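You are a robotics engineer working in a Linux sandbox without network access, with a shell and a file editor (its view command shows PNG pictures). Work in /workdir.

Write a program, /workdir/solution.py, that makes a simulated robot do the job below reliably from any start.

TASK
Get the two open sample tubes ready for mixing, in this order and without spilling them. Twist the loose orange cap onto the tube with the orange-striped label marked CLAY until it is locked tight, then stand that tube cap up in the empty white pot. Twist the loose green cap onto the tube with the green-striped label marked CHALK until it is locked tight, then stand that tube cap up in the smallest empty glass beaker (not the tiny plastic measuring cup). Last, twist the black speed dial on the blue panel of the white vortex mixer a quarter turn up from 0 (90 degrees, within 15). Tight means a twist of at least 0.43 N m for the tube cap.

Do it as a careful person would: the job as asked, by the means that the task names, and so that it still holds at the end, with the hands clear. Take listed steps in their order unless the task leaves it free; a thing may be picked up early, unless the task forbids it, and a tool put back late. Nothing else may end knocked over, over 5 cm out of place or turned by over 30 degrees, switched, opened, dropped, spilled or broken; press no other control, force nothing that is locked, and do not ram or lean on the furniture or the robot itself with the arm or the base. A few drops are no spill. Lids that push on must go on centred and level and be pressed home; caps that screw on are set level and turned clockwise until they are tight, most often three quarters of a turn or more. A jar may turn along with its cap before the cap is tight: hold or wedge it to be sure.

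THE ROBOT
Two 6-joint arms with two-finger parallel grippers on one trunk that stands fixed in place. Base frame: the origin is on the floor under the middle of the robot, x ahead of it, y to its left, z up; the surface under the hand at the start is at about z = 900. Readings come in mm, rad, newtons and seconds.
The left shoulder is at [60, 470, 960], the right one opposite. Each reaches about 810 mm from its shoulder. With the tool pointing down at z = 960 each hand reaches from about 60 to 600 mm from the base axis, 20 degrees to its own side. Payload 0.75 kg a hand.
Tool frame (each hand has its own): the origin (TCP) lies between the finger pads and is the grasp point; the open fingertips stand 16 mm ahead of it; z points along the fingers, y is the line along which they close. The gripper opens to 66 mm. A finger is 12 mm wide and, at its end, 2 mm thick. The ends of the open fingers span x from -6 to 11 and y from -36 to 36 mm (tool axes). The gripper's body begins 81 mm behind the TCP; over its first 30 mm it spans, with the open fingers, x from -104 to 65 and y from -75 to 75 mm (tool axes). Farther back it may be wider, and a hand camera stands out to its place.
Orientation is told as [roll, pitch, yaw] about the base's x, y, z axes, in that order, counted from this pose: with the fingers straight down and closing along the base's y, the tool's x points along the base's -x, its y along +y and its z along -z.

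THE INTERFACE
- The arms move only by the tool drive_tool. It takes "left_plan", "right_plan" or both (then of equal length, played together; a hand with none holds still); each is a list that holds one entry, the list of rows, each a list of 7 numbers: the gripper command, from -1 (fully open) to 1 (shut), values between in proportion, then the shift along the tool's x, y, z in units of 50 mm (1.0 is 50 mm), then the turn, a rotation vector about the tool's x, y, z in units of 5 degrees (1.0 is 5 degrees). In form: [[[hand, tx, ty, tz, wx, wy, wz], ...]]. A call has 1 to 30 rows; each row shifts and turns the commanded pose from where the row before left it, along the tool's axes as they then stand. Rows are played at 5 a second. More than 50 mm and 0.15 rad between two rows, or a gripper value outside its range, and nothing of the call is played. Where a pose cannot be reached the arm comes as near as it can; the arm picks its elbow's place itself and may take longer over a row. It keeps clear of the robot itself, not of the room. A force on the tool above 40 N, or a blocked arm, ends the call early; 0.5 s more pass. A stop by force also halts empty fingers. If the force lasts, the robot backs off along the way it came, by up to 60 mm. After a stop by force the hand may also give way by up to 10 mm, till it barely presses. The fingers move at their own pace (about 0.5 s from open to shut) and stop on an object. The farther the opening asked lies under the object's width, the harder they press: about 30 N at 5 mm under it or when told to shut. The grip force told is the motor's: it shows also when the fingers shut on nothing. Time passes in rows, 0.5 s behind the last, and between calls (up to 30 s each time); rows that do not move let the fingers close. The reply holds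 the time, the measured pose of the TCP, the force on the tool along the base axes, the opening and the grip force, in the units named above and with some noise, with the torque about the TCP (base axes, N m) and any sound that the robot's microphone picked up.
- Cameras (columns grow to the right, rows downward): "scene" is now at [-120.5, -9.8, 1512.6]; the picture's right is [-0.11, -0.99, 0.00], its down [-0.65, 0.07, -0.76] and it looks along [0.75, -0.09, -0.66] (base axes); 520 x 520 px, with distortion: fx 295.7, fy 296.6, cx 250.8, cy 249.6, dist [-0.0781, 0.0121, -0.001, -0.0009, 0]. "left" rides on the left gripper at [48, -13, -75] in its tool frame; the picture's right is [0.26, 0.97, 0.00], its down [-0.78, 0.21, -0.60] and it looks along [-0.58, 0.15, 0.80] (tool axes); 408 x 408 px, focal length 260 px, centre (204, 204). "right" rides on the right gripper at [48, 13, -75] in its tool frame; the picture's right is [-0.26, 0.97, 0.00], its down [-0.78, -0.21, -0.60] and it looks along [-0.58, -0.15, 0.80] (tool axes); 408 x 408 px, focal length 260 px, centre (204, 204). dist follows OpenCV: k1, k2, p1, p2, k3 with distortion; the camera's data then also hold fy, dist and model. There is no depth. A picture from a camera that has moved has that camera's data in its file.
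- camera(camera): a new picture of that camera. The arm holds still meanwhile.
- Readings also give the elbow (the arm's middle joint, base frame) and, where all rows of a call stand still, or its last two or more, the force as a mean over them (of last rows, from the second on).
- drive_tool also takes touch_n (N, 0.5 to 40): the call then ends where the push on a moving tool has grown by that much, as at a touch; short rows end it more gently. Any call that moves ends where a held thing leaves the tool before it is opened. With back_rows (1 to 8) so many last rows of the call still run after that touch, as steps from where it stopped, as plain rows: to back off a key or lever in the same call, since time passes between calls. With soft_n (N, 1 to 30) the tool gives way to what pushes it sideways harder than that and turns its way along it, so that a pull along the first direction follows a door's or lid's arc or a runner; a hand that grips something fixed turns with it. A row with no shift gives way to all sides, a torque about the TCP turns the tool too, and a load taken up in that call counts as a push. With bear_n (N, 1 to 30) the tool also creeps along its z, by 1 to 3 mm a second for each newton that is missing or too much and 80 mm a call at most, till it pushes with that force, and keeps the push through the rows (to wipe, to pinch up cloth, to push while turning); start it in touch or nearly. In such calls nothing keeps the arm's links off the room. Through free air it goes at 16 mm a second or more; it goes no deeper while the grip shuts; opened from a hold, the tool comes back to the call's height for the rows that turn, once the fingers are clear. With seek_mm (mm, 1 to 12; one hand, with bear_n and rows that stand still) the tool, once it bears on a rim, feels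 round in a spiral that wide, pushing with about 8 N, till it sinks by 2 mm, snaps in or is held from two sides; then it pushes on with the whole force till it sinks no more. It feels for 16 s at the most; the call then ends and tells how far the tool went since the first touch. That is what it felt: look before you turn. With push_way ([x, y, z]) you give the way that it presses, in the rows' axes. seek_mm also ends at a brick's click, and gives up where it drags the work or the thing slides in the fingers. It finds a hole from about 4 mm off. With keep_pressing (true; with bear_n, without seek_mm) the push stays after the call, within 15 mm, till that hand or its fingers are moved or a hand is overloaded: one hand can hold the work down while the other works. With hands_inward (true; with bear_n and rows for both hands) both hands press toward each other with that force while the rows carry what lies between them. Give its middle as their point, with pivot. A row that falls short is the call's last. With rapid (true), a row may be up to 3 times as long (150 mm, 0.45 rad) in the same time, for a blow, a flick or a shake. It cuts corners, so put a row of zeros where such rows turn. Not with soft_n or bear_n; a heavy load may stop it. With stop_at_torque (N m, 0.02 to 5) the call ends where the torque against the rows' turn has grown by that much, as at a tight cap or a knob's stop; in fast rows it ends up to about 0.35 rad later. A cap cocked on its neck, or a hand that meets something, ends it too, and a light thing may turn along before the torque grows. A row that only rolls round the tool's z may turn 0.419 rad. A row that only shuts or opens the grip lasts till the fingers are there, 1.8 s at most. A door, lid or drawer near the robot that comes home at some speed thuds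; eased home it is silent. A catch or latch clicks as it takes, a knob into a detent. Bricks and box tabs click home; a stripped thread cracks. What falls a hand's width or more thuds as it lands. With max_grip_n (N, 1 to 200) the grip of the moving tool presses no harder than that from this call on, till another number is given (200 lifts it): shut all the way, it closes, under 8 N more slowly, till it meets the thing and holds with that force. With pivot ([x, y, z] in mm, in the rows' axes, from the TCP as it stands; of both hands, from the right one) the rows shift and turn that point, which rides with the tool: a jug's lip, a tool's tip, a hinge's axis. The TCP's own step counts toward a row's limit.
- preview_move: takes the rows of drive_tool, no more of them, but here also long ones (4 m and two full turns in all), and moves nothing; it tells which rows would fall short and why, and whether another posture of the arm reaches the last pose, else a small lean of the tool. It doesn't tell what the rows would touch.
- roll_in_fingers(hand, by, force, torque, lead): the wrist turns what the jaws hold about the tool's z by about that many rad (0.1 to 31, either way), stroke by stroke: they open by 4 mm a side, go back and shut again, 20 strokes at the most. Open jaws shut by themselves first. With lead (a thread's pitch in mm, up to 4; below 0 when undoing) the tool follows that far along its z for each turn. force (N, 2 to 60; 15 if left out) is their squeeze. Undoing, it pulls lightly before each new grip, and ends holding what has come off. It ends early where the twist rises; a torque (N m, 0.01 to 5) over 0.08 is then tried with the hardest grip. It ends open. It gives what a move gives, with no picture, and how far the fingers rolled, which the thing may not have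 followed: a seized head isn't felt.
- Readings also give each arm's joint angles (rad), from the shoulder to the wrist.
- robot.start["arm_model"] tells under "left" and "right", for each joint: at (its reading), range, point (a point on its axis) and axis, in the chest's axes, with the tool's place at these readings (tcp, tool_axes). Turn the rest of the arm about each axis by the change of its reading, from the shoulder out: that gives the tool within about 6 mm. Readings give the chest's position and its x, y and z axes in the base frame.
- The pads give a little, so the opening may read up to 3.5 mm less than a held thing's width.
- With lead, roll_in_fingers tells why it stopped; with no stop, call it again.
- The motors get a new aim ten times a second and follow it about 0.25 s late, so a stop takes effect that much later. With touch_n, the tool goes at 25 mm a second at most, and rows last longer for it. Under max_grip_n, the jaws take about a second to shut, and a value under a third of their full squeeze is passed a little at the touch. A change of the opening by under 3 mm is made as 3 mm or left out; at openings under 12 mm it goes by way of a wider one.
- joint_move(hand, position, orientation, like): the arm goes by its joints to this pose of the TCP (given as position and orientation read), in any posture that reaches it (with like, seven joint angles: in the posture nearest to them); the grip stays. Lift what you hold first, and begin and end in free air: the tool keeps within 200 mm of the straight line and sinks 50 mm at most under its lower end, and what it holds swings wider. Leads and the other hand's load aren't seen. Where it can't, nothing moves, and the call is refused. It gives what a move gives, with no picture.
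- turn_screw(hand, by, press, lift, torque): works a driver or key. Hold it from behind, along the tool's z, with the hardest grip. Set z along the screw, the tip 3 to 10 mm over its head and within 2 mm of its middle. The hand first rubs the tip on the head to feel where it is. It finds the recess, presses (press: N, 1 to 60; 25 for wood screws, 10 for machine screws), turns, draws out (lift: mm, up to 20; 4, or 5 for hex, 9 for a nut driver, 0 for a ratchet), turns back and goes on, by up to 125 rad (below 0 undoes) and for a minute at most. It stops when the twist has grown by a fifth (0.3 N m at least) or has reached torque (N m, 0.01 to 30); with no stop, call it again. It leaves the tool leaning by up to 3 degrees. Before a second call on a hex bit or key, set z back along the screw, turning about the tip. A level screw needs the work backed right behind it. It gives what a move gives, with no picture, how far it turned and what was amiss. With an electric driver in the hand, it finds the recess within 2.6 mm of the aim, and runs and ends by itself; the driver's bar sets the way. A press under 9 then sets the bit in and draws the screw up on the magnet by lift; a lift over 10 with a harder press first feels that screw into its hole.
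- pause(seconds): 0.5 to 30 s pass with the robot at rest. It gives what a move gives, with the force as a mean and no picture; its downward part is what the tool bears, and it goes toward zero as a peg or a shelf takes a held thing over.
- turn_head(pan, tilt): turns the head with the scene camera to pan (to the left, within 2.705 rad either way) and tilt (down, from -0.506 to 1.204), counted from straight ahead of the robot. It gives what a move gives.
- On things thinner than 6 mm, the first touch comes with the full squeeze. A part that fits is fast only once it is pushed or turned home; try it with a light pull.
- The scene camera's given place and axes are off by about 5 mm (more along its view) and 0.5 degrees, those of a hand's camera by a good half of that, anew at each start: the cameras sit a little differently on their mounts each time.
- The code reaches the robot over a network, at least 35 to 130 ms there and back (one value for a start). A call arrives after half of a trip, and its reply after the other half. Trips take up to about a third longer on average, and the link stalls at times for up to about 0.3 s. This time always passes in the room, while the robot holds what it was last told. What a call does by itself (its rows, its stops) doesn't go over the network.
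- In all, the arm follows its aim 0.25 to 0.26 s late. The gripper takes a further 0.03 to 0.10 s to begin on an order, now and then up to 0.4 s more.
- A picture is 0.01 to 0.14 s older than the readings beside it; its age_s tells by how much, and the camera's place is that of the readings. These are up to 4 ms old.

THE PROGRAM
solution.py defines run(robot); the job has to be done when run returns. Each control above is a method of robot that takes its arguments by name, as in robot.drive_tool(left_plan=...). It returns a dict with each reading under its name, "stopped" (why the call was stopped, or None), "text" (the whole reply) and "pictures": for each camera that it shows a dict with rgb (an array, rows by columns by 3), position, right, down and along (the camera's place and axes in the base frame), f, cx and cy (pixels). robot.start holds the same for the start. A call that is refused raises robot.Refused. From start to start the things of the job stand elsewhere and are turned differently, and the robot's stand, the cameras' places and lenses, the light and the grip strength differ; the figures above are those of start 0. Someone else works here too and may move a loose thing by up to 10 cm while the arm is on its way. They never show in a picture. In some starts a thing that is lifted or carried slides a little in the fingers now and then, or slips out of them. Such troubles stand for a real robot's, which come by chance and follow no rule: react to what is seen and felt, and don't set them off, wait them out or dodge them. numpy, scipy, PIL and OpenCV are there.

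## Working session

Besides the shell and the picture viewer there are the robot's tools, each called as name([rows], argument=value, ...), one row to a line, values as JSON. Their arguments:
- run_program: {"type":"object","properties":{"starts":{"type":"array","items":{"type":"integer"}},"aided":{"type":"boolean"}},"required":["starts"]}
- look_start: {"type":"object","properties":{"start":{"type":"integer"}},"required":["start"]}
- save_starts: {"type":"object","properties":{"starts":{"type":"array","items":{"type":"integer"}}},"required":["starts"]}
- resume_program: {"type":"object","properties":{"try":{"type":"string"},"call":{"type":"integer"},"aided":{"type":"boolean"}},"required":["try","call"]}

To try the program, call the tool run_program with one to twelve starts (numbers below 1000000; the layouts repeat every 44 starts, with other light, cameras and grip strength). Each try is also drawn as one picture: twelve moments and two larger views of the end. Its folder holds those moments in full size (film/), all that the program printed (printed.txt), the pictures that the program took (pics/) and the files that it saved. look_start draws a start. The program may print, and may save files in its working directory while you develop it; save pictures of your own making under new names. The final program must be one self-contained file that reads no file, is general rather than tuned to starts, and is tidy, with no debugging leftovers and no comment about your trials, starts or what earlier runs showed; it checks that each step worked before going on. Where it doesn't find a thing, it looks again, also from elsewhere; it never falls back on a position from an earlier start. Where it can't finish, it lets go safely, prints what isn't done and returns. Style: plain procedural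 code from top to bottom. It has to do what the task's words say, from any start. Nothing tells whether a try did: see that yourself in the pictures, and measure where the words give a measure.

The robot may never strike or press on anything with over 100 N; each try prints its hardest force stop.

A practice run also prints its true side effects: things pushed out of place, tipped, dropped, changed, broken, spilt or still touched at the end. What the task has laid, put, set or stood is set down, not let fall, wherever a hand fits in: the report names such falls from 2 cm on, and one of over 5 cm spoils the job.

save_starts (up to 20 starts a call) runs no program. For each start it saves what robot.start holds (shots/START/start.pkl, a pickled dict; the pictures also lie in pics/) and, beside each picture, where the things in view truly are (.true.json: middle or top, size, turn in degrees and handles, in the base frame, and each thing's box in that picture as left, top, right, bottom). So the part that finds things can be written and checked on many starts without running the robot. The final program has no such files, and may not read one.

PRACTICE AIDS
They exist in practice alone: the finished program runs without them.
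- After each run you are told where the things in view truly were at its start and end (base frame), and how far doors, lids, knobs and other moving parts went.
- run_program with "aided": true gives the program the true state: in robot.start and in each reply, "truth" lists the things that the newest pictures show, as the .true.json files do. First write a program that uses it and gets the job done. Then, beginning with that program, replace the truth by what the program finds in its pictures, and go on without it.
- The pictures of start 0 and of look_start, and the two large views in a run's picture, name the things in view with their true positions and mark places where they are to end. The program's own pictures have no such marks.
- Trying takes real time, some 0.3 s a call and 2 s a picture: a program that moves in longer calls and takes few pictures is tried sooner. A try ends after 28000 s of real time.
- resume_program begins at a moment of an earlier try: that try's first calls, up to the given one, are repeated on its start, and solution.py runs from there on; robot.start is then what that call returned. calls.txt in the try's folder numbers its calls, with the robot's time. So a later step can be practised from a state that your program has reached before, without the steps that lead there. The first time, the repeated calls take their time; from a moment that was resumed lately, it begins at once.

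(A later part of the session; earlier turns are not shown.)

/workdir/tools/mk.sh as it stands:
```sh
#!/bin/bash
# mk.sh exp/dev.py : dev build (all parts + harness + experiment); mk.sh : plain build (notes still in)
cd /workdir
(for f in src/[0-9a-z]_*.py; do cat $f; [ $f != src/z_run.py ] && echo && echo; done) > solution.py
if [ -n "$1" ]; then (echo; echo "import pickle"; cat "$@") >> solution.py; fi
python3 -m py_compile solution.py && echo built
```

run_program(starts=[8952,8953,8956,8958,8959,8960,8962,8969,8972,8973,8975,8932])

```text
start 8952: the program ran to its end; ended at 497 s after 273 calls; force stops 0; side effects: none; picture: runs/047_start8952/film.png
truly, at the start (base frame, mm): sample tube middle [484.0, -35.0, 955.0], turned -39.0 degrees; rod pot middle [568.0, -188.0, 945.0], turned 131.0 degrees; sample tube middle [378.0, 219.0, 955.0], turned -170.0 degrees; small beaker middle [626.0, 56.0, 936.0], turned 138.0 degrees; vortex speed dial middle [593.0, 158.0, 953.0], turned to 0.0 degrees (shut 0.0, open 180.0); tube cap middle [341.0, -490.0, 993.0], turned -110.0 degrees; sample tube middle [341.0, -490.0, 948.0], turned -110.0 degrees; glass beaker middle [408.0, -437.0, 945.0], turned -115.0 degrees; rubber stopper middle [403.0, -453.0, 922.0], turned -90.0 degrees; steel nut middle [369.0, -590.0, 902.0], turned -75.0 degrees; rate key middle [514.0, -507.0, 945.0], slid to -0.0 (shut 0.0, open 2.0); volume key middle [514.0, -531.0, 945.0], slid to -0.0 (shut 0.0, open 2.0); tube cap middle [350.0, 70.0, 906.0], turned -90.0 degrees; stop key middle [514.0, -555.0, 945.0], slid to -0.0 (shut 0.0, open 2.0); run key middle [514.0, -579.0, 945.0], slid to -0.0 (shut 0.0, open 2.0); syringe tip cap middle [390.0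, -672.0, 908.0], turned -90.0 degrees
truly, at the end (base frame, mm): sample tube middle [566.0, -185.0, 959.0], turned -77.0 degrees; rod pot middle [568.0, -188.0, 945.0], turned 131.0 degrees; sample tube middle [628.0, 53.0, 959.0], turned 141.0 degrees; small beaker middle [626.0, 56.0, 936.0], turned 138.0 degrees; vortex speed dial middle [593.0, 157.0, 953.0], turned to 88.3 degrees (shut 0.0, open 180.0); tube cap middle [341.0, -490.0, 993.0], turned -110.0 degrees; sample tube middle [341.0, -490.0, 948.0], turned -110.0 degrees; glass beaker middle [408.0, -437.0, 945.0], turned -115.0 degrees; rubber stopper middle [403.0, -453.0, 922.0], turned -90.0 degrees; steel nut middle [369.0, -590.0, 902.0], turned -75.0 degrees; stir dial middle [559.0, 370.0, 951.0], turned to 0.0 degrees (shut 0.0, open 180.0); heat dial middle [559.0, 470.0, 951.0], turned to 0.0 degrees (shut 0.0, open 180.0); measuring cup middle [542.0, -295.0, 919.0], turned -90.0 degrees; tube cap middle [566.0, -185.0, 1011.0], turned 127.0 degrees; beaker with blue crystals middle [580.0, 585.0, 947.0], turned -90.0 degrees
truly, parts that move: vortex speed dial turns from 0 (shut) to 180 (open) degrees: 0 at the start, 0 to 88.3 on the way, 88.3 at the end; rate key slides from 0 (shut) to 2 (open) mm: -0 at the start, -0 to -0 on the way, -0 at the end; volume key slides from 0 (shut) to 2 (open) mm: -0 at the start, -0 to -0 on the way, -0 at the end; stop key slides from 0 (shut) to 2 (open) mm: -0 at the start, -0 to -0 on the way, -0 at the end; run key slides from 0 (shut) to 2 (open) mm: -0 at the start, -0 to -0 on the way, -0 at the end; stir dial turns from 0 (shut) to 180 (open) degrees: 0 at the start, 0 to 0 on the way, 0 at the end; heat dial turns from 0 (shut) to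 180 (open) degrees: 0 at the start, 0 to 0 on the way, 0 at the end; vortex cup slides from 0 (shut) to 4 (open) mm: -0 at the start, -0 to -0 on the way, -0 at the end
Done.

start 8953: the program ran to its end; ended at 517 s after 282 calls; force stops 0; side effects: none; picture: runs/047_start8953/film.png
truly, at the start (base frame, mm): sample tube middle [376.0, -195.0, 955.0], turned 80.0 degrees; rod pot middle [633.0, -142.0, 945.0], turned -70.0 degrees; sample tube middle [468.0, -7.0, 955.0], turned 7.0 degrees; small beaker middle [575.0, 10.0, 936.0], turned 85.0 degrees; vortex speed dial middle [593.0, 158.0, 953.0], turned to 0.0 degrees (shut 0.0, open 180.0); tube cap middle [350.0, -90.0, 906.0], turned -90.0 degrees; tube cap middle [350.0, 70.0, 906.0], turned -90.0 degrees; tube cap middle [341.0, -490.0, 993.0], turned -110.0 degrees; measuring cup middle [542.0, -295.0, 919.0], turned -90.0 degrees; glass beaker middle [408.0, -437.0, 945.0], turned -115.0 degrees; sample tube middle [341.0, -490.0, 948.0], turned -110.0 degrees
truly, at the end (base frame, mm): sample tube middle [631.0, -142.0, 959.0], turned 60.0 degrees; rod pot middle [633.0, -142.0, 945.0], turned -70.0 degrees; sample tube middle [576.0, 7.0, 959.0], turned -18.0 degrees; small beaker middle [575.0, 10.0, 936.0], turned 85.0 degrees; vortex speed dial middle [593.0, 158.0, 953.0], turned to 88.1 degrees (shut 0.0, open 180.0); tube cap middle [341.0, -490.0, 993.0], turned -110.0 degrees; sample tube middle [341.0, -490.0, 948.0], turned -110.0 degrees; glass beaker middle [408.0, -437.0, 945.0], turned -115.0 degrees; rubber stopper middle [403.0, -454.0, 922.0], turned -90.0 degrees; rate key middle [514.0, -507.0, 945.0], slid to -0.0 (shut 0.0, open 2.0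); steel nut middle [369.0, -590.0, 902.0], turned -75.0 degrees; volume key middle [514.0, -531.0, 945.0], slid to -0.0 (shut 0.0, open 2.0); stir dial middle [559.0, 370.0, 951.0], turned to 0.0 degrees (shut 0.0, open 180.0); heat dial middle [559.0, 470.0, 951.0], turned to 0.0 degrees (shut 0.0, open 180.0); stop key middle [514.0, -555.0, 945.0], slid to -0.0 (shut 0.0, open 2.0); run key middle [514.0, -579.0, 945.0], slid to -0.0 (shut 0.0, open 2.0)
truly, parts that move: vortex speed dial turns from 0 (shut) to 180 (open) degrees: 0 at the start, 0 to 88.1 on the way, 88.1 at the end; stir dial turns from 0 (shut) to 180 (open) degrees: 0 at the start, 0 to 0 on the way, 0 at the end; heat dial turns from 0 (shut) to 180 (open) degrees: 0 at the start, 0 to 0 on the way, 0 at the end; rate key slides from 0 (shut) to 2 (open) mm: -0 at the start, -0 to -0 on the way, -0 at the end; volume key slides from 0 (shut) to 2 (open) mm: -0 at the start, -0 to -0 on the way, -0 at the end; stop key slides from 0 (shut) to 2 (open) mm: -0 at the start, -0 to -0 on the way, -0 at the end; run key slides from 0 (shut) to 2 (open) mm: -0 at the start, -0 to -0 on the way, -0 at the end; vortex cup slides from 0 (shut) to 4 (open) mm: -0 at the start, -0 to -0 on the way, -0 at the end
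Done.

start 8956: the program ran to its end; ended at 555 s after 316 calls; force stops 0; side effects: none; picture: runs/047_start8956/film.png
truly, at the start (base frame, mm): sample tube middle [452.0, -87.0, 955.0], turned 0.0 degrees; rod pot middle [560.0, 5.0, 945.0], turned 1.0 degrees; sample tube middle [433.0, 244.0, 955.0], turned -75.0 degrees; small beaker middle [676.0, 120.0, 936.0], turned 133.0 degrees; vortex speed dial middle [593.0, 258.0, 953.0], turned to 0.0 degrees (shut 0.0, open 180.0); tube cap middle [341.0, -390.0, 993.0], turned -110.0 degrees; sample tube middle [341.0, -390.0, 948.0], turned -110.0 degrees; steel nut middle [369.0, -490.0, 902.0], turned -75.0 degrees; tube cap middle [350.0, 170.0, 906.0], turned -90.0 degrees; glass beaker middle [408.0, -337.0, 945.0], turned -115.0 degrees; syringe tip cap middle [390.0, -572.0, 908.0], turned -90.0 degrees; run key middle [514.0, -479.0, 945.0], slid to -0.0 (shut 0.0, open 2.0); stop key middle [514.0, -455.0, 945.0], slid to -0.0 (shut 0.0, open 2.0); volume key middle [514.0, -431.0, 945.0], slid to -0.0 (shut 0.0, open 2.0); rate key middle [514.0, -407.0, 945.0], slid to -0.0 (shut 0.0, open 2.0); tube cap middle [350.0, 10.0, 906.0], turned -90.0 degrees
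truly, at the end (base frame, mm): sample tube middle [560.0, 5.0, 959.0], turned -17.0 degrees; rod pot middle [560.0, 5.0, 945.0], turned 1.0 degrees; sample tube middle [678.0, 119.0, 959.0], turned -96.0 degrees; small beaker middle [676.0, 120.0, 936.0], turned 133.0 degrees; vortex speed dial middle [593.0, 257.0, 953.0], turned to 86.8 degrees (shut 0.0, open 180.0); tube cap middle [341.0, -390.0, 993.0], turned -110.0 degrees; sample tube middle [341.0, -390.0, 948.0], turned -110.0 degrees; glass beaker middle [408.0, -337.0, 945.0], turned -115.0 degrees; rubber stopper middle [403.0, -353.0, 922.0], turned -90.0 degrees; steel nut middle [369.0, -490.0, 902.0], turned -75.0 degrees; rate key middle [514.0, -407.0, 945.0], slid to -0.0 (shut 0.0, open 2.0); volume key middle [514.0, -431.0, 945.0], slid to -0.0 (shut 0.0, open 2.0); stop key middle [514.0, -455.0, 945.0], slid to -0.0 (shut 0.0, open 2.0); run key middle [514.0, -479.0, 945.0], slid to -0.0 (shut 0.0, open 2.0); syringe tip cap middle [390.0, -572.0, 908.0], turned -90.0 degrees; stir dial middle [559.0, 470.0, 951.0], turned to 0.0 degrees (shut 0.0, open 180.0)
truly, parts that move: vortex speed dial turns from 0 (shut) to 180 (open) degrees: 0 at the start, 0 to 86.8 on the way, 86.8 at the end; run key slides from 0 (shut) to 2 (open) mm: -0 at the start, -0 to -0 on the way, -0 at the end; stop key slides from 0 (shut) to 2 (open) mm: -0 at the start, -0 to -0 on the way, -0 at the end; volume key slides from 0 (shut) to 2 (open) mm: -0 at the start, -0 to -0 on the way, -0 at the end; rate key slides from 0 (shut) to 2 (open) mm: -0 at the start, -0 to -0 on the way, -0 at the end; stir dial turns from 0 (shut) to 180 (open) degrees: 0 at the start, 0 to 0 on the way, 0 at the end; vortex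 cup slides from 0 (shut) to 4 (open) mm: -0 at the start, -0 to -0 on the way, -0 at the end; dial turns from 0 (shut) to 355 (open) degrees: 0 at the start, 0 to 0 on the way, 0 at the end
Done.

start 8958: the program ran to its end; ended at 494 s after 278 calls; force stops 0; side effects: none; picture: runs/047_start8958/film.png
truly, at the start (base frame, mm): sample tube middle [405.0, -62.0, 955.0], turned 50.0 degrees; rod pot middle [625.0, -106.0, 945.0], turned 65.0 degrees; sample tube middle [339.0, 199.0, 955.0], turned 89.0 degrees; small beaker middle [548.0, 63.0, 936.0], turned -71.0 degrees; vortex speed dial middle [593.0, 158.0, 953.0], turned to 0.0 degrees (shut 0.0, open 180.0); tube cap middle [341.0, -490.0, 993.0], turned -110.0 degrees; sample tube middle [341.0, -490.0, 948.0], turned -110.0 degrees; glass beaker middle [408.0, -437.0, 945.0], turned -115.0 degrees; rubber stopper middle [403.0, -453.0, 922.0], turned -90.0 degrees; steel nut middle [369.0, -590.0, 902.0], turned -75.0 degrees; tube cap middle [350.0, 70.0, 906.0], turned -90.0 degrees; rate key middle [514.0, -507.0, 945.0], slid to -0.0 (shut 0.0, open 2.0); volume key middle [514.0, -531.0, 945.0], slid to -0.0 (shut 0.0, open 2.0); stop key middle [514.0, -555.0, 945.0], slid to -0.0 (shut 0.0, open 2.0); run key middle [514.0, -579.0, 945.0], slid to -0.0 (shut 0.0, open 2.0); syringe tip cap middle [390.0, -672.0, 908.0], turned -90.0 degrees
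truly, at the end (base frame, mm): sample tube middle [625.0, -105.0, 959.0], turned 15.0 degrees; rod pot middle [625.0, -106.0, 945.0], turned 65.0 degrees; sample tube middle [551.0, 61.0, 959.0], turned 82.0 degrees; small beaker middle [548.0, 63.0, 936.0], turned -71.0 degrees; vortex speed dial middle [593.0, 158.0, 953.0], turned to 87.7 degrees (shut 0.0, open 180.0); tube cap middle [341.0, -490.0, 993.0], turned -110.0 degrees; sample tube middle [341.0, -490.0, 948.0], turned -110.0 degrees; glass beaker middle [408.0, -437.0, 945.0], turned -115.0 degrees; rubber stopper middle [403.0, -453.0, 922.0], turned -90.0 degrees; rate key middle [514.0, -507.0, 945.0], slid to -0.0 (shut 0.0, open 2.0); steel nut middle [369.0, -590.0, 902.0], turned -75.0 degrees; stir dial middle [559.0, 370.0, 951.0], turned to 0.0 degrees (shut 0.0, open 180.0); volume key middle [514.0, -531.0, 945.0], slid to -0.0 (shut 0.0, open 2.0); heat dial middle [559.0, 470.0, 951.0], turned to 0.0 degrees (shut 0.0, open 180.0); stop key middle [514.0, -555.0, 945.0], slid to -0.0 (shut 0.0, open 2.0); run key middle [514.0, -579.0, 945.0], slid to -0.0 (shut 0.0, open 2.0)
truly, parts that move: vortex speed dial turns from 0 (shut) to 180 (open) degrees: 0 at the start, 0 to 87.7 on the way, 87.7 at the end; rate key slides from 0 (shut) to 2 (open) mm: -0 at the start, -0 to -0 on the way, -0 at the end; volume key slides from 0 (shut) to 2 (open) mm: -0 at the start, -0 to -0 on the way, -0 at the end; stop key slides from 0 (shut) to 2 (open) mm: -0 at the start, -0 to -0 on the way, -0 at the end; run key slides from 0 (shut) to 2 (open) mm: -0 at the start, -0 to -0 on the way, -0 at the end; stir dial turns from 0 (shut) to 180 (open) degrees: 0 at the start, 0 to 0 on the way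, 0 at the end; heat dial turns from 0 (shut) to 180 (open) degrees: 0 at the start, 0 to 0 on the way, 0 at the end; vortex cup slides from 0 (shut) to 4 (open) mm: -0 at the start, -0 to -0 on the way, -0 at the end
Done.

start 8959: the program ran to its end; ended at 532 s after 309 calls; force stops 0; side effects: none; picture: runs/047_start8959/film.png
truly, at the start (base frame, mm): sample tube middle [492.0, -221.0, 955.0], turned 159.0 degrees; rod pot middle [597.0, -171.0, 945.0], turned -9.0 degrees; sample tube middle [494.0, 195.0, 955.0], turned -36.0 degrees; small beaker middle [605.0, 23.0, 936.0], turned 20.0 degrees; vortex speed dial middle [643.0, 108.0, 953.0], turned to 0.0 degrees (shut 0.0, open 180.0); tube cap middle [400.0, -140.0, 906.0], turned -90.0 degrees; tube cap middle [400.0, 20.0, 906.0], turned -90.0 degrees
truly, at the end (base frame, mm): sample tube middle [596.0, -170.0, 959.0], turned 149.0 degrees; rod pot middle [597.0, -171.0, 945.0], turned -9.0 degrees; sample tube middle [605.0, 21.0, 959.0], turned -55.0 degrees; small beaker middle [605.0, 23.0, 936.0], turned 20.0 degrees; vortex speed dial middle [643.0, 108.0, 953.0], turned to 87.1 degrees (shut 0.0, open 180.0); tube cap middle [391.0, -540.0, 993.0], turned -110.0 degrees; sample tube middle [391.0, -540.0, 948.0], turned -110.0 degrees; glass beaker middle [458.0, -487.0, 945.0], turned -115.0 degrees; rubber stopper middle [453.0, -503.0, 922.0], turned -90.0 degrees; steel nut middle [419.0, -640.0, 902.0], turned -75.0 degrees; heat dial middle [609.0, 420.0, 951.0], turned to 0.0 degrees (shut 0.0, open 180.0); stir dial middle [609.0, 320.0, 951.0], turned to 0.0 degrees (shut 0.0, open 180.0); measuring cup middle [592.0, -345.0, 919.0], turned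 -90.0 degrees; tube cap middle [596.0, -170.0, 1011.0], turned 149.0 degrees
truly, parts that move: vortex speed dial turns from 0 (shut) to 180 (open) degrees: 0 at the start, 0 to 87.1 on the way, 87.1 at the end; heat dial turns from 0 (shut) to 180 (open) degrees: 0 at the start, 0 to 0 on the way, 0 at the end; stir dial turns from 0 (shut) to 180 (open) degrees: 0 at the start, 0 to 0 on the way, 0 at the end; rate key slides from 0 (shut) to 2 (open) mm: -0 at the start, -0 to -0 on the way, -0 at the end; volume key slides from 0 (shut) to 2 (open) mm: -0 at the start, -0 to -0 on the way, -0 at the end; vortex cup slides from 0 (shut) to 4 (open) mm: -0 at the start, -0 to -0 on the way, -0 at the end; stop key slides from 0 (shut) to 2 (open) mm: -0 at the start, -0 to -0 on the way, -0 at the end; run key slides from 0 (shut) to 2 (open) mm: -0 at the start, -0 to -0 on the way, -0 at the end
Done.

start 8960: the program ran to its end; ended at 848 s after 508 calls; force stops 0; side effects: none; picture: runs/047_start8960/film.png
truly, at the start (base frame, mm): sample tube middle [445.0, -193.0, 955.0], turned 64.0 degrees; rod pot middle [565.0, -172.0, 945.0], turned 157.0 degrees; sample tube middle [453.0, -125.0, 955.0], turned -3.0 degrees; small beaker middle [668.0, -113.0, 936.0], turned -55.0 degrees; vortex speed dial middle [593.0, 58.0, 953.0], turned to 0.0 degrees (shut 0.0, open 180.0); tube cap middle [350.0, -190.0, 906.0], turned -90.0 degrees; tube cap middle [350.0, -30.0, 906.0], turned -90.0 degrees; heat dial middle [559.0, 370.0, 951.0], turned to 0.0 degrees (shut 0.0, open 180.0); beaker with blue crystals middle [580.0, 485.0, 947.0], turned -90.0 degrees; large beaker middle [595.0, 590.0, 956.0], turned -90.0 degrees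; stir dial middle [559.0, 270.0, 951.0], turned to 0.0 degrees (shut 0.0, open 180.0); measuring cup middle [542.0, -395.0, 919.0], turned -90.0 degrees; glass beaker middle [408.0, -537.0, 945.0], turned -115.0 degrees; tube cap middle [341.0, -590.0, 993.0], turned -110.0 degrees; sample tube middle [341.0, -590.0, 948.0], turned -110.0 degrees
truly, at the end (base frame, mm): sample tube middle [323.0, 56.0, 955.0], turned 92.0 degrees; rod pot middle [565.0, -172.0, 945.0], turned 157.0 degrees; sample tube middle [453.0, -125.0, 955.0], turned -3.0 degrees; small beaker middle [668.0, -113.0, 936.0], turned -55.0 degrees; vortex speed dial middle [593.0, 58.0, 953.0], turned to 0.0 degrees (shut 0.0, open 180.0); tube cap middle [341.0, -590.0, 993.0], turned -110.0 degrees; sample tube middle [341.0, -590.0, 948.0], turned -110.0 degrees; glass beaker middle [408.0, -537.0, 945.0], turned -115.0 degrees; rubber stopper middle [403.0, -554.0, 922.0], turned -90.0 degrees; tube cap middle [350.0, -190.0, 906.0], turned -90.0 degrees; heat dial middle [559.0, 370.0, 951.0], turned to 0.0 degrees (shut 0.0, open 180.0); measuring cup middle [542.0, -395.0, 919.0], turned -90.0 degrees; stir dial middle [559.0, 270.0, 951.0], turned to 0.0 degrees (shut 0.0, open 180.0); beaker with blue crystals middle [580.0, 485.0, 947.0], turned -90.0 degrees; rate key middle [514.0, -607.0, 945.0], slid to -0.0 (shut 0.0, open 2.0); volume key middle [514.0, -631.0, 945.0], slid to -0.0 (shut 0.0, open 2.0)
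truly, parts that move: vortex speed dial turns from 0 (shut) to 180 (open) degrees: 0 at the start, 0 to 0 on the way, 0 at the end; heat dial turns from 0 (shut) to 180 (open) degrees: 0 at the start, 0 to 0 on the way, 0 at the end; stir dial turns from 0 (shut) to 180 (open) degrees: 0 at the start, 0 to 0 on the way, 0 at the end; rate key slides from 0 (shut) to 2 (open) mm: -0 at the start, -0 to -0 on the way, -0 at the end; stop key slides from 0 (shut) to 2 (open) mm: -0 at the start, -0 to -0 on the way, -0 at the end; run key slides from 0 (shut) to 2 (open) mm: -0 at the start, -0 to -0 on the way, -0 at the end; volume key slides from 0 (shut) to 2 (open) mm: -0 at the start, -0 to -0 on the way, -0 at the end; vortex cup slides from 0 (shut) to 4 (open) mm: -0 at the start, -0 to -0 on the way, -0 at the end
screw_on: found no good place for the CLAY tube
screw_on: found no good place for the CLAY tube
screw_on: found no good place for the CLAY tube
screw_on: found no good place for the CLAY tube
screw_on: found no good place for the CLAY tube
Not done: the orange cap isn't tight on the CLAY tube; the CLAY tube doesn't stand in the pot; the green cap isn't tight on the CHALK tube; the CHALK tube doesn't stand in the beaker; the dial isn't set

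start 8962: the program ran to its end; ended at 520 s after 274 calls; force stops 0; side effects: none; picture: runs/047_start8962/film.png
truly, at the start (base frame, mm): sample tube middle [304.0, -185.0, 955.0], turned 1.0 degrees; rod pot middle [539.0, -261.0, 945.0], turned -103.0 degrees; sample tube middle [360.0, -40.0, 955.0], turned 93.0 degrees; small beaker middle [671.0, -154.0, 936.0], turned -135.0 degrees; vortex speed dial middle [593.0, 108.0, 953.0], turned to 0.0 degrees (shut 0.0, open 180.0); tube cap middle [350.0, -140.0, 906.0], turned -90.0 degrees; tube cap middle [350.0, 20.0, 906.0], turned -90.0 degrees; heat dial middle [559.0, 420.0, 951.0], turned to 0.0 degrees (shut 0.0, open 180.0); beaker with blue crystals middle [580.0, 535.0, 947.0], turned -90.0 degrees; stir dial middle [559.0, 320.0, 951.0], turned to 0.0 degrees (shut 0.0, open 180.0); measuring cup middle [542.0, -345.0, 919.0], turned -90.0 degrees; glass beaker middle [408.0, -487.0, 945.0], turned -115.0 degrees; tube cap middle [341.0, -540.0, 993.0], turned -110.0 degrees; large beaker middle [595.0, 640.0, 956.0], turned -90.0 degrees; sample tube middle [341.0, -540.0, 948.0], turned -110.0 degrees; hotplate stirrer middle [653.0, 370.0, 945.0], turned -90.0 degrees
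truly, at the end (base frame, mm): sample tube middle [538.0, -261.0, 959.0], turned -36.0 degrees; rod pot middle [539.0, -261.0, 945.0], turned -103.0 degrees; sample tube middle [674.0, -150.0, 959.0], turned 56.0 degrees; small beaker middle [671.0, -154.0, 936.0], turned -135.0 degrees; vortex speed dial middle [593.0, 108.0, 953.0], turned to 88.5 degrees (shut 0.0, open 180.0); tube cap middle [341.0, -540.0, 993.0], turned -110.0 degrees; sample tube middle [341.0, -540.0, 948.0], turned -110.0 degrees; glass beaker middle [408.0, -487.0, 945.0], turned -115.0 degrees; rubber stopper middle [403.0, -503.0, 922.0], turned -90.0 degrees; tube cap middle [538.0, -261.0, 1011.0], turned -75.0 degrees; heat dial middle [559.0, 420.0, 951.0], turned to 0.0 degrees (shut 0.0, open 180.0); stir dial middle [559.0, 320.0, 951.0], turned to 0.0 degrees (shut 0.0, open 180.0); volume key middle [514.0, -581.0, 945.0], slid to -0.0 (shut 0.0, open 2.0); steel nut middle [369.0, -640.0, 902.0], turned -75.0 degrees; measuring cup middle [542.0, -345.0, 919.0], turned -90.0 degrees; stop key middle [514.0, -605.0, 945.0], slid to -0.0 (shut 0.0, open 2.0)
truly, parts that move: vortex speed dial turns from 0 (shut) to 180 (open) degrees: 0 at the start, 0 to 88.5 on the way, 88.5 at the end; heat dial turns from 0 (shut) to 180 (open) degrees: 0 at the start, 0 to 0 on the way, 0 at the end; stir dial turns from 0 (shut) to 180 (open) degrees: 0 at the start, 0 to 0 on the way, 0 at the end; rate key slides from 0 (shut) to 2 (open) mm: -0 at the start, -0 to -0 on the way, -0 at the end; vortex cup slides from 0 (shut) to 4 (open) mm: -0 at the start, -0 to -0 on the way, -0 at the end; volume key slides from 0 (shut) to 2 (open) mm: -0 at the start, -0 to -0 on the way, -0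 at the end; dial turns from 0 (shut) to 355 (open) degrees: 0 at the start, 0 to 0 on the way, 0 at the end; syringe drawer slides from 0 (shut) to 340 (open) mm: 0 at the start, 0 to 0 on the way, 0 at the end
Done.

start 8969: the program ran to its end; ended at 596 s after 347 calls; force stops 0; side effects: none; picture: runs/047_start8969/film.png
truly, at the start (base frame, mm): sample tube middle [480.0, -240.0, 955.0], turned 80.0 degrees; rod pot middle [750.0, -206.0, 945.0], turned 90.0 degrees; sample tube middle [478.0, -71.0, 955.0], turned 29.0 degrees; small beaker middle [615.0, -84.0, 936.0], turned -110.0 degrees; vortex speed dial middle [643.0, 108.0, 953.0], turned to 0.0 degrees (shut 0.0, open 180.0); tube cap middle [400.0, -140.0, 906.0], turned -90.0 degrees; tube cap middle [400.0, 20.0, 906.0], turned -90.0 degrees; heat dial middle [609.0, 420.0, 951.0], turned to 0.0 degrees (shut 0.0, open 180.0); stir dial middle [609.0, 320.0, 951.0], turned to 0.0 degrees (shut 0.0, open 180.0); beaker with blue crystals middle [630.0, 535.0, 947.0], turned -90.0 degrees; tube cap middle [391.0, -540.0, 993.0], turned -110.0 degrees; glass beaker middle [458.0, -487.0, 945.0], turned -115.0 degrees; measuring cup middle [592.0, -345.0, 919.0], turned -90.0 degrees; sample tube middle [391.0, -540.0, 948.0], turned -110.0 degrees; large beaker middle [645.0, 640.0, 956.0], turned -90.0 degrees
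truly, at the end (base frame, mm): sample tube middle [748.0, -208.0, 959.0], turned 87.0 degrees; rod pot middle [750.0, -206.0, 945.0], turned 90.0 degrees; sample tube middle [617.0, -84.0, 959.0], turned -3.0 degrees; small beaker middle [615.0, -84.0, 936.0], turned -110.0 degrees; vortex speed dial middle [642.0, 109.0, 953.0], turned to 86.9 degrees (shut 0.0, open 180.0); tube cap middle [391.0, -540.0, 993.0], turned -110.0 degrees; sample tube middle [391.0, -540.0, 948.0], turned -110.0 degrees; glass beaker middle [458.0, -487.0, 945.0], turned -115.0 degrees; steel nut middle [419.0, -640.0, 902.0], turned -75.0 degrees; heat dial middle [609.0, 420.0, 951.0], turned to 0.0 degrees (shut 0.0, open 180.0); stir dial middle [609.0, 320.0, 951.0], turned to 0.0 degrees (shut 0.0, open 180.0); measuring cup middle [592.0, -345.0, 919.0], turned -90.0 degrees
truly, parts that move: vortex speed dial turns from 0 (shut) to 180 (open) degrees: 0 at the start, 0 to 86.9 on the way, 86.9 at the end; heat dial turns from 0 (shut) to 180 (open) degrees: 0 at the start, 0 to 0 on the way, 0 at the end; stir dial turns from 0 (shut) to 180 (open) degrees: 0 at the start, 0 to 0 on the way, 0 at the end; volume key slides from 0 (shut) to 2 (open) mm: -0 at the start, -0 to -0 on the way, -0 at the end; run key slides from 0 (shut) to 2 (open) mm: -0 at the start, -0 to -0 on the way, -0 at the end; vortex cup slides from 0 (shut) to 4 (open) mm: -0 at the start, -0 to -0 on the way, -0 at the end; dial turns from 0 (shut) to 355 (open) degrees: 0 at the start, 0 to 0 on the way, 0 at the end; rate key slides from 0 (shut) to 2 (open) mm: -0 at the start, -0 to -0 on the way, -0 at the end
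Done.

start 8972: the program ran to its end; ended at 611 s after 313 calls; force stops 0; side effects: none; picture: runs/047_start8972/film.png
truly, at the start (base frame, mm): sample tube middle [362.0, -133.0, 955.0], turned -67.0 degrees; rod pot middle [527.0, -318.0, 945.0], turned 112.0 degrees; sample tube middle [400.0, -57.0, 955.0], turned -123.0 degrees; small beaker middle [657.0, -130.0, 936.0], turned 153.0 degrees; vortex speed dial middle [593.0, 58.0, 953.0], turned to 0.0 degrees (shut 0.0, open 180.0); tube cap middle [350.0, -190.0, 906.0], turned -90.0 degrees; tube cap middle [350.0, -30.0, 906.0], turned -90.0 degrees; heat dial middle [559.0, 370.0, 951.0], turned to 0.0 degrees (shut 0.0, open 180.0); beaker with blue crystals middle [580.0, 485.0, 947.0], turned -90.0 degrees; large beaker middle [595.0, 590.0, 956.0], turned -90.0 degrees; stir dial middle [559.0, 270.0, 951.0], turned to 0.0 degrees (shut 0.0, open 180.0); measuring cup middle [542.0, -395.0, 919.0], turned -90.0 degrees; glass beaker middle [408.0, -537.0, 945.0], turned -115.0 degrees; tube cap middle [341.0, -590.0, 993.0], turned -110.0 degrees; sample tube middle [341.0, -590.0, 948.0], turned -110.0 degrees
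truly, at the end (base frame, mm): sample tube middle [528.0, -318.0, 959.0], turned -110.0 degrees; rod pot middle [527.0, -318.0, 945.0], turned 112.0 degrees; sample tube middle [656.0, -130.0, 959.0], turned -165.0 degrees; small beaker middle [657.0, -130.0, 936.0], turned 153.0 degrees; vortex speed dial middle [594.0, 57.0, 953.0], turned to 88.4 degrees (shut 0.0, open 180.0); tube cap middle [341.0, -590.0, 993.0], turned -110.0 degrees; tube cap middle [528.0, -318.0, 1011.0], turned 95.0 degrees; glass beaker middle [408.0, -537.0, 945.0], turned -115.0 degrees; sample tube middle [341.0, -590.0, 948.0], turned -110.0 degrees; rubber stopper middle [403.0, -554.0, 922.0], turned -90.0 degrees; heat dial middle [559.0, 370.0, 951.0], turned to 0.0 degrees (shut 0.0, open 180.0); measuring cup middle [542.0, -395.0, 919.0], turned -90.0 degrees; stir dial middle [559.0, 270.0, 951.0], turned to 0.0 degrees (shut 0.0, open 180.0); rate key middle [514.0, -607.0, 945.0], slid to -0.0 (shut 0.0, open 2.0); beaker with blue crystals middle [580.0, 485.0, 947.0], turned -90.0 degrees; volume key middle [514.0, -631.0, 945.0], slid to -0.0 (shut 0.0, open 2.0)
truly, parts that move: vortex speed dial turns from 0 (shut) to 180 (open) degrees: 0 at the start, 0 to 88.4 on the way, 88.4 at the end; heat dial turns from 0 (shut) to 180 (open) degrees: 0 at the start, 0 to 0 on the way, 0 at the end; stir dial turns from 0 (shut) to 180 (open) degrees: 0 at the start, 0 to 0 on the way, 0 at the end; rate key slides from 0 (shut) to 2 (open) mm: -0 at the start, -0 to -0 on the way, -0 at the end; volume key slides from 0 (shut) to 2 (open) mm: -0 at the start, -0 to -0 on the way, -0 at the end; stop key slides from 0 (shut) to 2 (open) mm: -0 at the start, -0 to -0 on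 the way, -0 at the end; vortex cup slides from 0 (shut) to 4 (open) mm: -0 at the start, -0 to -0 on the way, -0 at the end; run key slides from 0 (shut) to 2 (open) mm: -0 at the start, -0 to -0 on the way, -0 at the end
Done.

start 8973: the program ran to its end; ended at 581 s after 303 calls; force stops 0; side effects: none; picture: runs/047_start8973/film.png
truly, at the start (base frame, mm): sample tube middle [409.0, -18.0, 955.0], turned 169.0 degrees; rod pot middle [569.0, 7.0, 945.0], turned 103.0 degrees; sample tube middle [357.0, 39.0, 955.0], turned -120.0 degrees; small beaker middle [670.0, -74.0, 936.0], turned 13.0 degrees; vortex speed dial middle [593.0, 208.0, 953.0], turned to 0.0 degrees (shut 0.0, open 180.0); tube cap middle [341.0, -440.0, 993.0], turned -110.0 degrees; sample tube middle [341.0, -440.0, 948.0], turned -110.0 degrees; glass beaker middle [408.0, -387.0, 945.0], turned -115.0 degrees; rubber stopper middle [403.0, -403.0, 922.0], turned -90.0 degrees; steel nut middle [369.0, -540.0, 902.0], turned -75.0 degrees; tube cap middle [350.0, 120.0, 906.0], turned -90.0 degrees; rate key middle [514.0, -457.0, 945.0], slid to -0.0 (shut 0.0, open 2.0); volume key middle [514.0, -481.0, 945.0], slid to -0.0 (shut 0.0, open 2.0); stop key middle [514.0, -505.0, 945.0], slid to -0.0 (shut 0.0, open 2.0); run key middle [514.0, -529.0, 945.0], slid to -0.0 (shut 0.0, open 2.0); syringe tip cap middle [390.0, -622.0, 908.0], turned -90.0 degrees
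truly, at the end (base frame, mm): sample tube middle [569.0, 5.0, 959.0], turned 161.0 degrees; rod pot middle [569.0, 7.0, 945.0], turned 103.0 degrees; sample tube middle [673.0, -74.0, 959.0], turned -167.0 degrees; small beaker middle [670.0, -74.0, 936.0], turned 13.0 degrees; vortex speed dial middle [593.0, 208.0, 953.0], turned to 87.5 degrees (shut 0.0, open 180.0); tube cap middle [341.0, -440.0, 993.0], turned -110.0 degrees; sample tube middle [341.0, -440.0, 948.0], turned -110.0 degrees; glass beaker middle [408.0, -387.0, 945.0], turned -115.0 degrees; rubber stopper middle [403.0, -403.0, 922.0], turned -90.0 degrees; steel nut middle [369.0, -540.0, 902.0], turned -75.0 degrees; rate key middle [514.0, -457.0, 945.0], slid to -0.0 (shut 0.0, open 2.0); volume key middle [514.0, -481.0, 945.0], slid to -0.0 (shut 0.0, open 2.0); stir dial middle [559.0, 420.0, 951.0], turned to 0.0 degrees (shut 0.0, open 180.0); syringe tip cap middle [390.0, -622.0, 908.0], turned -90.0 degrees; heat dial middle [559.0, 520.0, 951.0], turned to 0.0 degrees (shut 0.0, open 180.0); measuring cup middle [542.0, -245.0, 919.0], turned -90.0 degrees
truly, parts that move: vortex speed dial turns from 0 (shut) to 180 (open) degrees: 0 at the start, 0 to 87.5 on the way, 87.5 at the end; rate key slides from 0 (shut) to 2 (open) mm: -0 at the start, -0 to -0 on the way, -0 at the end; volume key slides from 0 (shut) to 2 (open) mm: -0 at the start, -0 to -0 on the way, -0 at the end; stop key slides from 0 (shut) to 2 (open) mm: -0 at the start, -0 to -0 on the way, -0 at the end; run key slides from 0 (shut) to 2 (open) mm: -0 at the start, -0 to -0 on the way, -0 at the end; stir dial turns from 0 (shut) to 180 (open) degrees: 0 at the start, 0 to 0 on the way, 0 at the end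; vortex cup slides from 0 (shut) to 4 (open) mm: -0 at the start, -0 to -0 on the way, -0 at the end; heat dial turns from 0 (shut) to 180 (open) degrees: 0 at the start, 0 to 0 on the way, 0 at the end
Done.

start 8975: the program ran to its end; ended at 668 s after 395 calls; force stops 0; side effects: none; picture: runs/047_start8975/film.png
truly, at the start (base frame, mm): sample tube middle [456.0, -26.0, 955.0], turned -89.0 degrees; rod pot middle [668.0, 149.0, 945.0], turned 168.0 degrees; sample tube middle [420.0, 176.0, 955.0], turned 150.0 degrees; small beaker middle [536.0, 150.0, 936.0], turned 166.0 degrees; vortex speed dial middle [593.0, 358.0, 953.0], turned to 0.0 degrees (shut 0.0, open 180.0); tube cap middle [341.0, -290.0, 993.0], turned -110.0 degrees; syringe tip cap middle [390.0, -472.0, 908.0], turned -90.0 degrees; steel nut middle [369.0, -390.0, 902.0], turned -75.0 degrees; sample tube middle [341.0, -290.0, 948.0], turned -110.0 degrees; tube cap middle [350.0, 270.0, 906.0], turned -90.0 degrees; tube cap middle [350.0, 110.0, 906.0], turned -90.0 degrees; run key middle [514.0, -379.0, 945.0], slid to -0.0 (shut 0.0, open 2.0); volume key middle [514.0, -331.0, 945.0], slid to -0.0 (shut 0.0, open 2.0); glass beaker middle [408.0, -237.0, 945.0], turned -115.0 degrees; syringe middle [665.0, -500.0, 1003.0], turned 131.0 degrees; buffer stopcock middle [664.0, -550.0, 1014.0], turned to 0.0 degrees (shut 0.0, open 90.0)
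truly, at the end (base frame, mm): rod pot middle [668.0, 149.0, 945.0], turned 168.0 degrees; sample tube middle [536.0, 147.0, 959.0], turned 114.0 degrees; small beaker middle [536.0, 150.0, 936.0], turned 166.0 degrees; vortex speed dial middle [594.0, 357.0, 953.0], turned to 89.7 degrees (shut 0.0, open 180.0); tube cap middle [341.0, -290.0, 993.0], turned -110.0 degrees; sample tube middle [341.0, -290.0, 948.0], turned -110.0 degrees; steel nut middle [369.0, -390.0, 902.0], turned -75.0 degrees; syringe tip cap middle [390.0, -472.0, 908.0], turned -90.0 degrees; glass beaker middle [408.0, -237.0, 945.0], turned -115.0 degrees; run key middle [514.0, -379.0, 945.0], slid to -0.0 (shut 0.0, open 2.0); stop key middle [514.0, -355.0, 945.0], slid to -0.0 (shut 0.0, open 2.0); volume key middle [514.0, -331.0, 945.0], slid to -0.0 (shut 0.0, open 2.0); rate key middle [514.0, -307.0, 945.0], slid to -0.0 (shut 0.0, open 2.0); tube cap middle [536.0, 147.0, 1011.0], turned 105.0 degrees; stir dial middle [559.0, 570.0, 951.0], turned to 0.0 degrees (shut 0.0, open 180.0); buffer syringe plunger middle [665.0, -422.0, 1004.0], slid to 19.0 (shut 60.0, open 0.0)
truly, parts that move: vortex speed dial turns from 0 (shut) to 180 (open) degrees: 0 at the start, 0 to 89.7 on the way, 89.7 at the end; run key slides from 0 (shut) to 2 (open) mm: -0 at the start, -0 to -0 on the way, -0 at the end; volume key slides from 0 (shut) to 2 (open) mm: -0 at the start, -0 to -0 on the way, -0 at the end; buffer stopcock turns from 0 (shut) to 90 (open) degrees: 0 at the start, 0 to 0 on the way, 0 at the end; buffer syringe plunger slides from 60 (shut) to 0 (open) mm: 19 at the start, 19 to 19 on the way, 19 at the end; stir dial turns from 0 (shut) to 180 (open) degrees: 0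 at the start, 0 to 0 on the way, 0 at the end; vortex cup slides from 0 (shut) to 4 (open) mm: -0 at the start, -0 to -0 on the way, -0 at the end; stop key slides from 0 (shut) to 2 (open) mm: -0 at the start, -0 to -0 on the way, -0 at the end
screw_on: can't make out the orange cap and the tube's rim
release: the right arm can't reach [ 323.   -4. 1032.]
screw_on: can't make out the orange cap and the tube's rim
release: the right arm can't reach [ 323.   -6. 1038.]
Done.

start 8932: the program ran to its end; ended at 518 s after 289 calls; force stops 0; side effects: none; picture: runs/047_start8932/film.png
truly, at the start (base frame, mm): sample tube middle [493.0, -131.0, 955.0], turned -156.0 degrees; rod pot middle [605.0, -74.0, 945.0], turned -44.0 degrees; sample tube middle [461.0, -23.0, 955.0], turned 69.0 degrees; small beaker middle [681.0, 67.0, 936.0], turned -46.0 degrees; vortex speed dial middle [593.0, 158.0, 953.0], turned to 0.0 degrees (shut 0.0, open 180.0); tube cap middle [341.0, -490.0, 993.0], turned -110.0 degrees; sample tube middle [341.0, -490.0, 948.0], turned -110.0 degrees; syringe tip cap middle [390.0, -672.0, 908.0], turned -90.0 degrees; steel nut middle [369.0, -590.0, 902.0], turned -75.0 degrees; heat dial middle [559.0, 470.0, 951.0], turned to 0.0 degrees (shut 0.0, open 180.0); run key middle [514.0, -579.0, 945.0], slid to -0.0 (shut 0.0, open 2.0); glass beaker middle [408.0, -437.0, 945.0], turned -115.0 degrees; stop key middle [514.0, -555.0, 945.0], slid to -0.0 (shut 0.0, open 2.0); stir dial middle [559.0, 370.0, 951.0], turned to 0.0 degrees (shut 0.0, open 180.0); volume key middle [514.0, -531.0, 945.0], slid to -0.0 (shut 0.0, open 2.0); rate key middle [514.0, -507.0, 945.0], slid to -0.0 (shut 0.0,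 open 2.0)
truly, at the end (base frame, mm): sample tube middle [606.0, -75.0, 959.0], turned -161.0 degrees; rod pot middle [605.0, -74.0, 945.0], turned -44.0 degrees; sample tube middle [683.0, 66.0, 959.0], turned 57.0 degrees; small beaker middle [681.0, 67.0, 936.0], turned -46.0 degrees; vortex speed dial middle [594.0, 156.0, 953.0], turned to 91.8 degrees (shut 0.0, open 180.0); tube cap middle [341.0, -490.0, 993.0], turned -110.0 degrees; sample tube middle [341.0, -490.0, 948.0], turned -110.0 degrees; glass beaker middle [408.0, -437.0, 945.0], turned -115.0 degrees; rubber stopper middle [403.0, -454.0, 922.0], turned -90.0 degrees; steel nut middle [369.0, -590.0, 902.0], turned -75.0 degrees; stir dial middle [559.0, 370.0, 951.0], turned to 0.0 degrees (shut 0.0, open 180.0); heat dial middle [559.0, 470.0, 951.0], turned to 0.0 degrees (shut 0.0, open 180.0); run key middle [514.0, -579.0, 945.0], slid to -0.0 (shut 0.0, open 2.0); measuring cup middle [542.0, -295.0, 919.0], turned -90.0 degrees; beaker with blue crystals middle [580.0, 585.0, 947.0], turned -90.0 degrees
truly, parts that move: vortex speed dial turns from 0 (shut) to 180 (open) degrees: 0 at the start, 0 to 91.8 on the way, 91.8 at the end; heat dial turns from 0 (shut) to 180 (open) degrees: 0 at the start, 0 to 0 on the way, 0 at the end; run key slides from 0 (shut) to 2 (open) mm: -0 at the start, -0 to -0 on the way, -0 at the end; stop key slides from 0 (shut) to 2 (open) mm: -0 at the start, -0 to -0 on the way, -0 at the end; stir dial turns from 0 (shut) to 180 (open) degrees: 0 at the start, 0 to 0 on the way, 0 at the end; volume key slides from 0 (shut) to 2 (open) mm: -0 at the start, -0 to -0 on the way, -0 at the end; rate key slides from 0 (shut) to 2 (open) mm: -0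 at the start, -0 to -0 on the way, -0 at the end; vortex cup slides from 0 (shut) to 4 (open) mm: -0 at the start, -0 to -0 on the way, -0 at the end
Done.
```

View /workdir/runs/047_start8975/film.png

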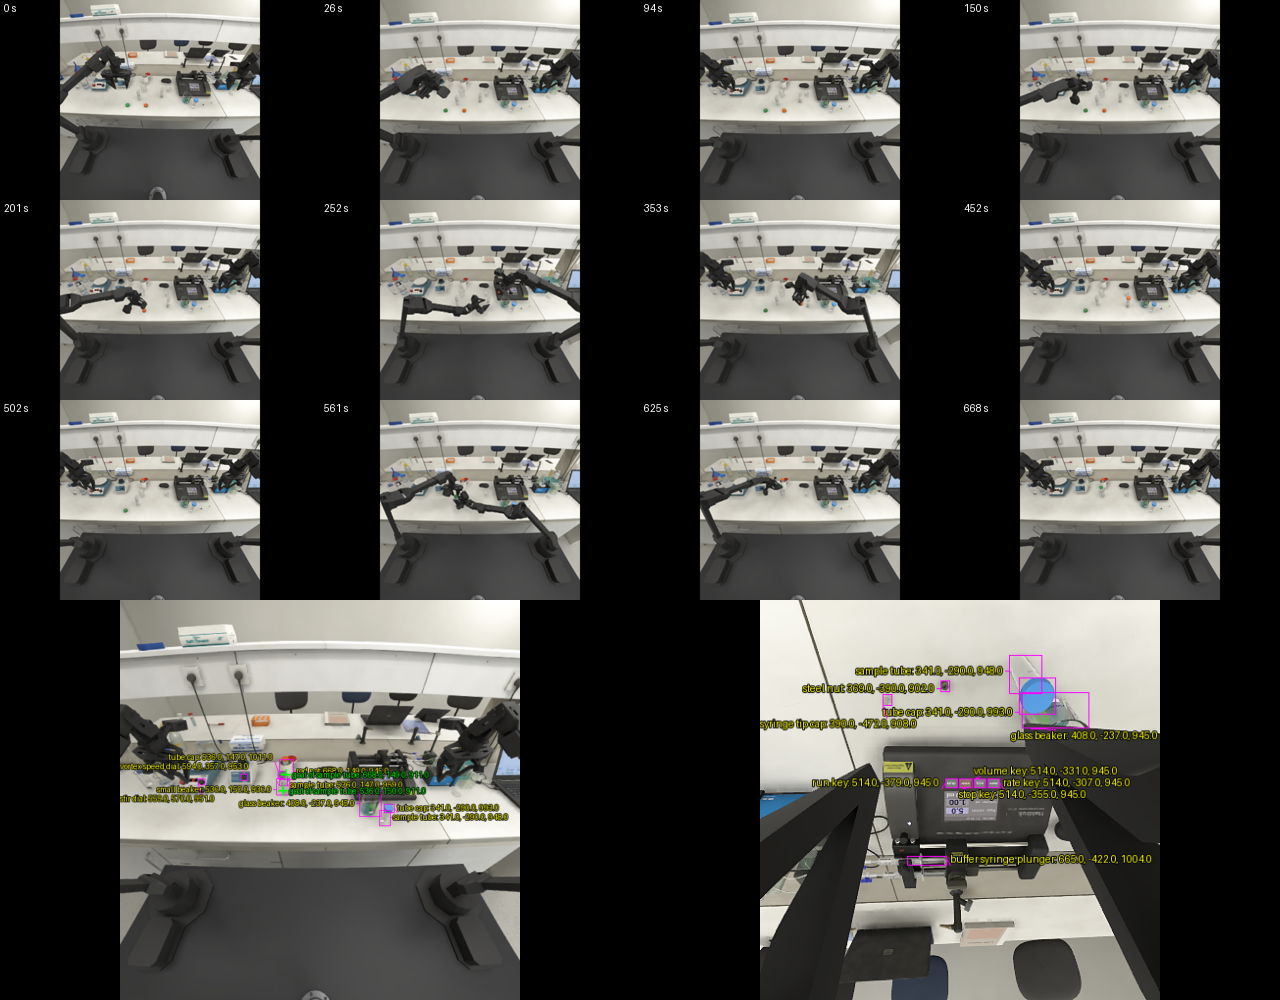

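```bash
cd /workdir; tools/mk.sh exp/dev.py
```

```text
built
```

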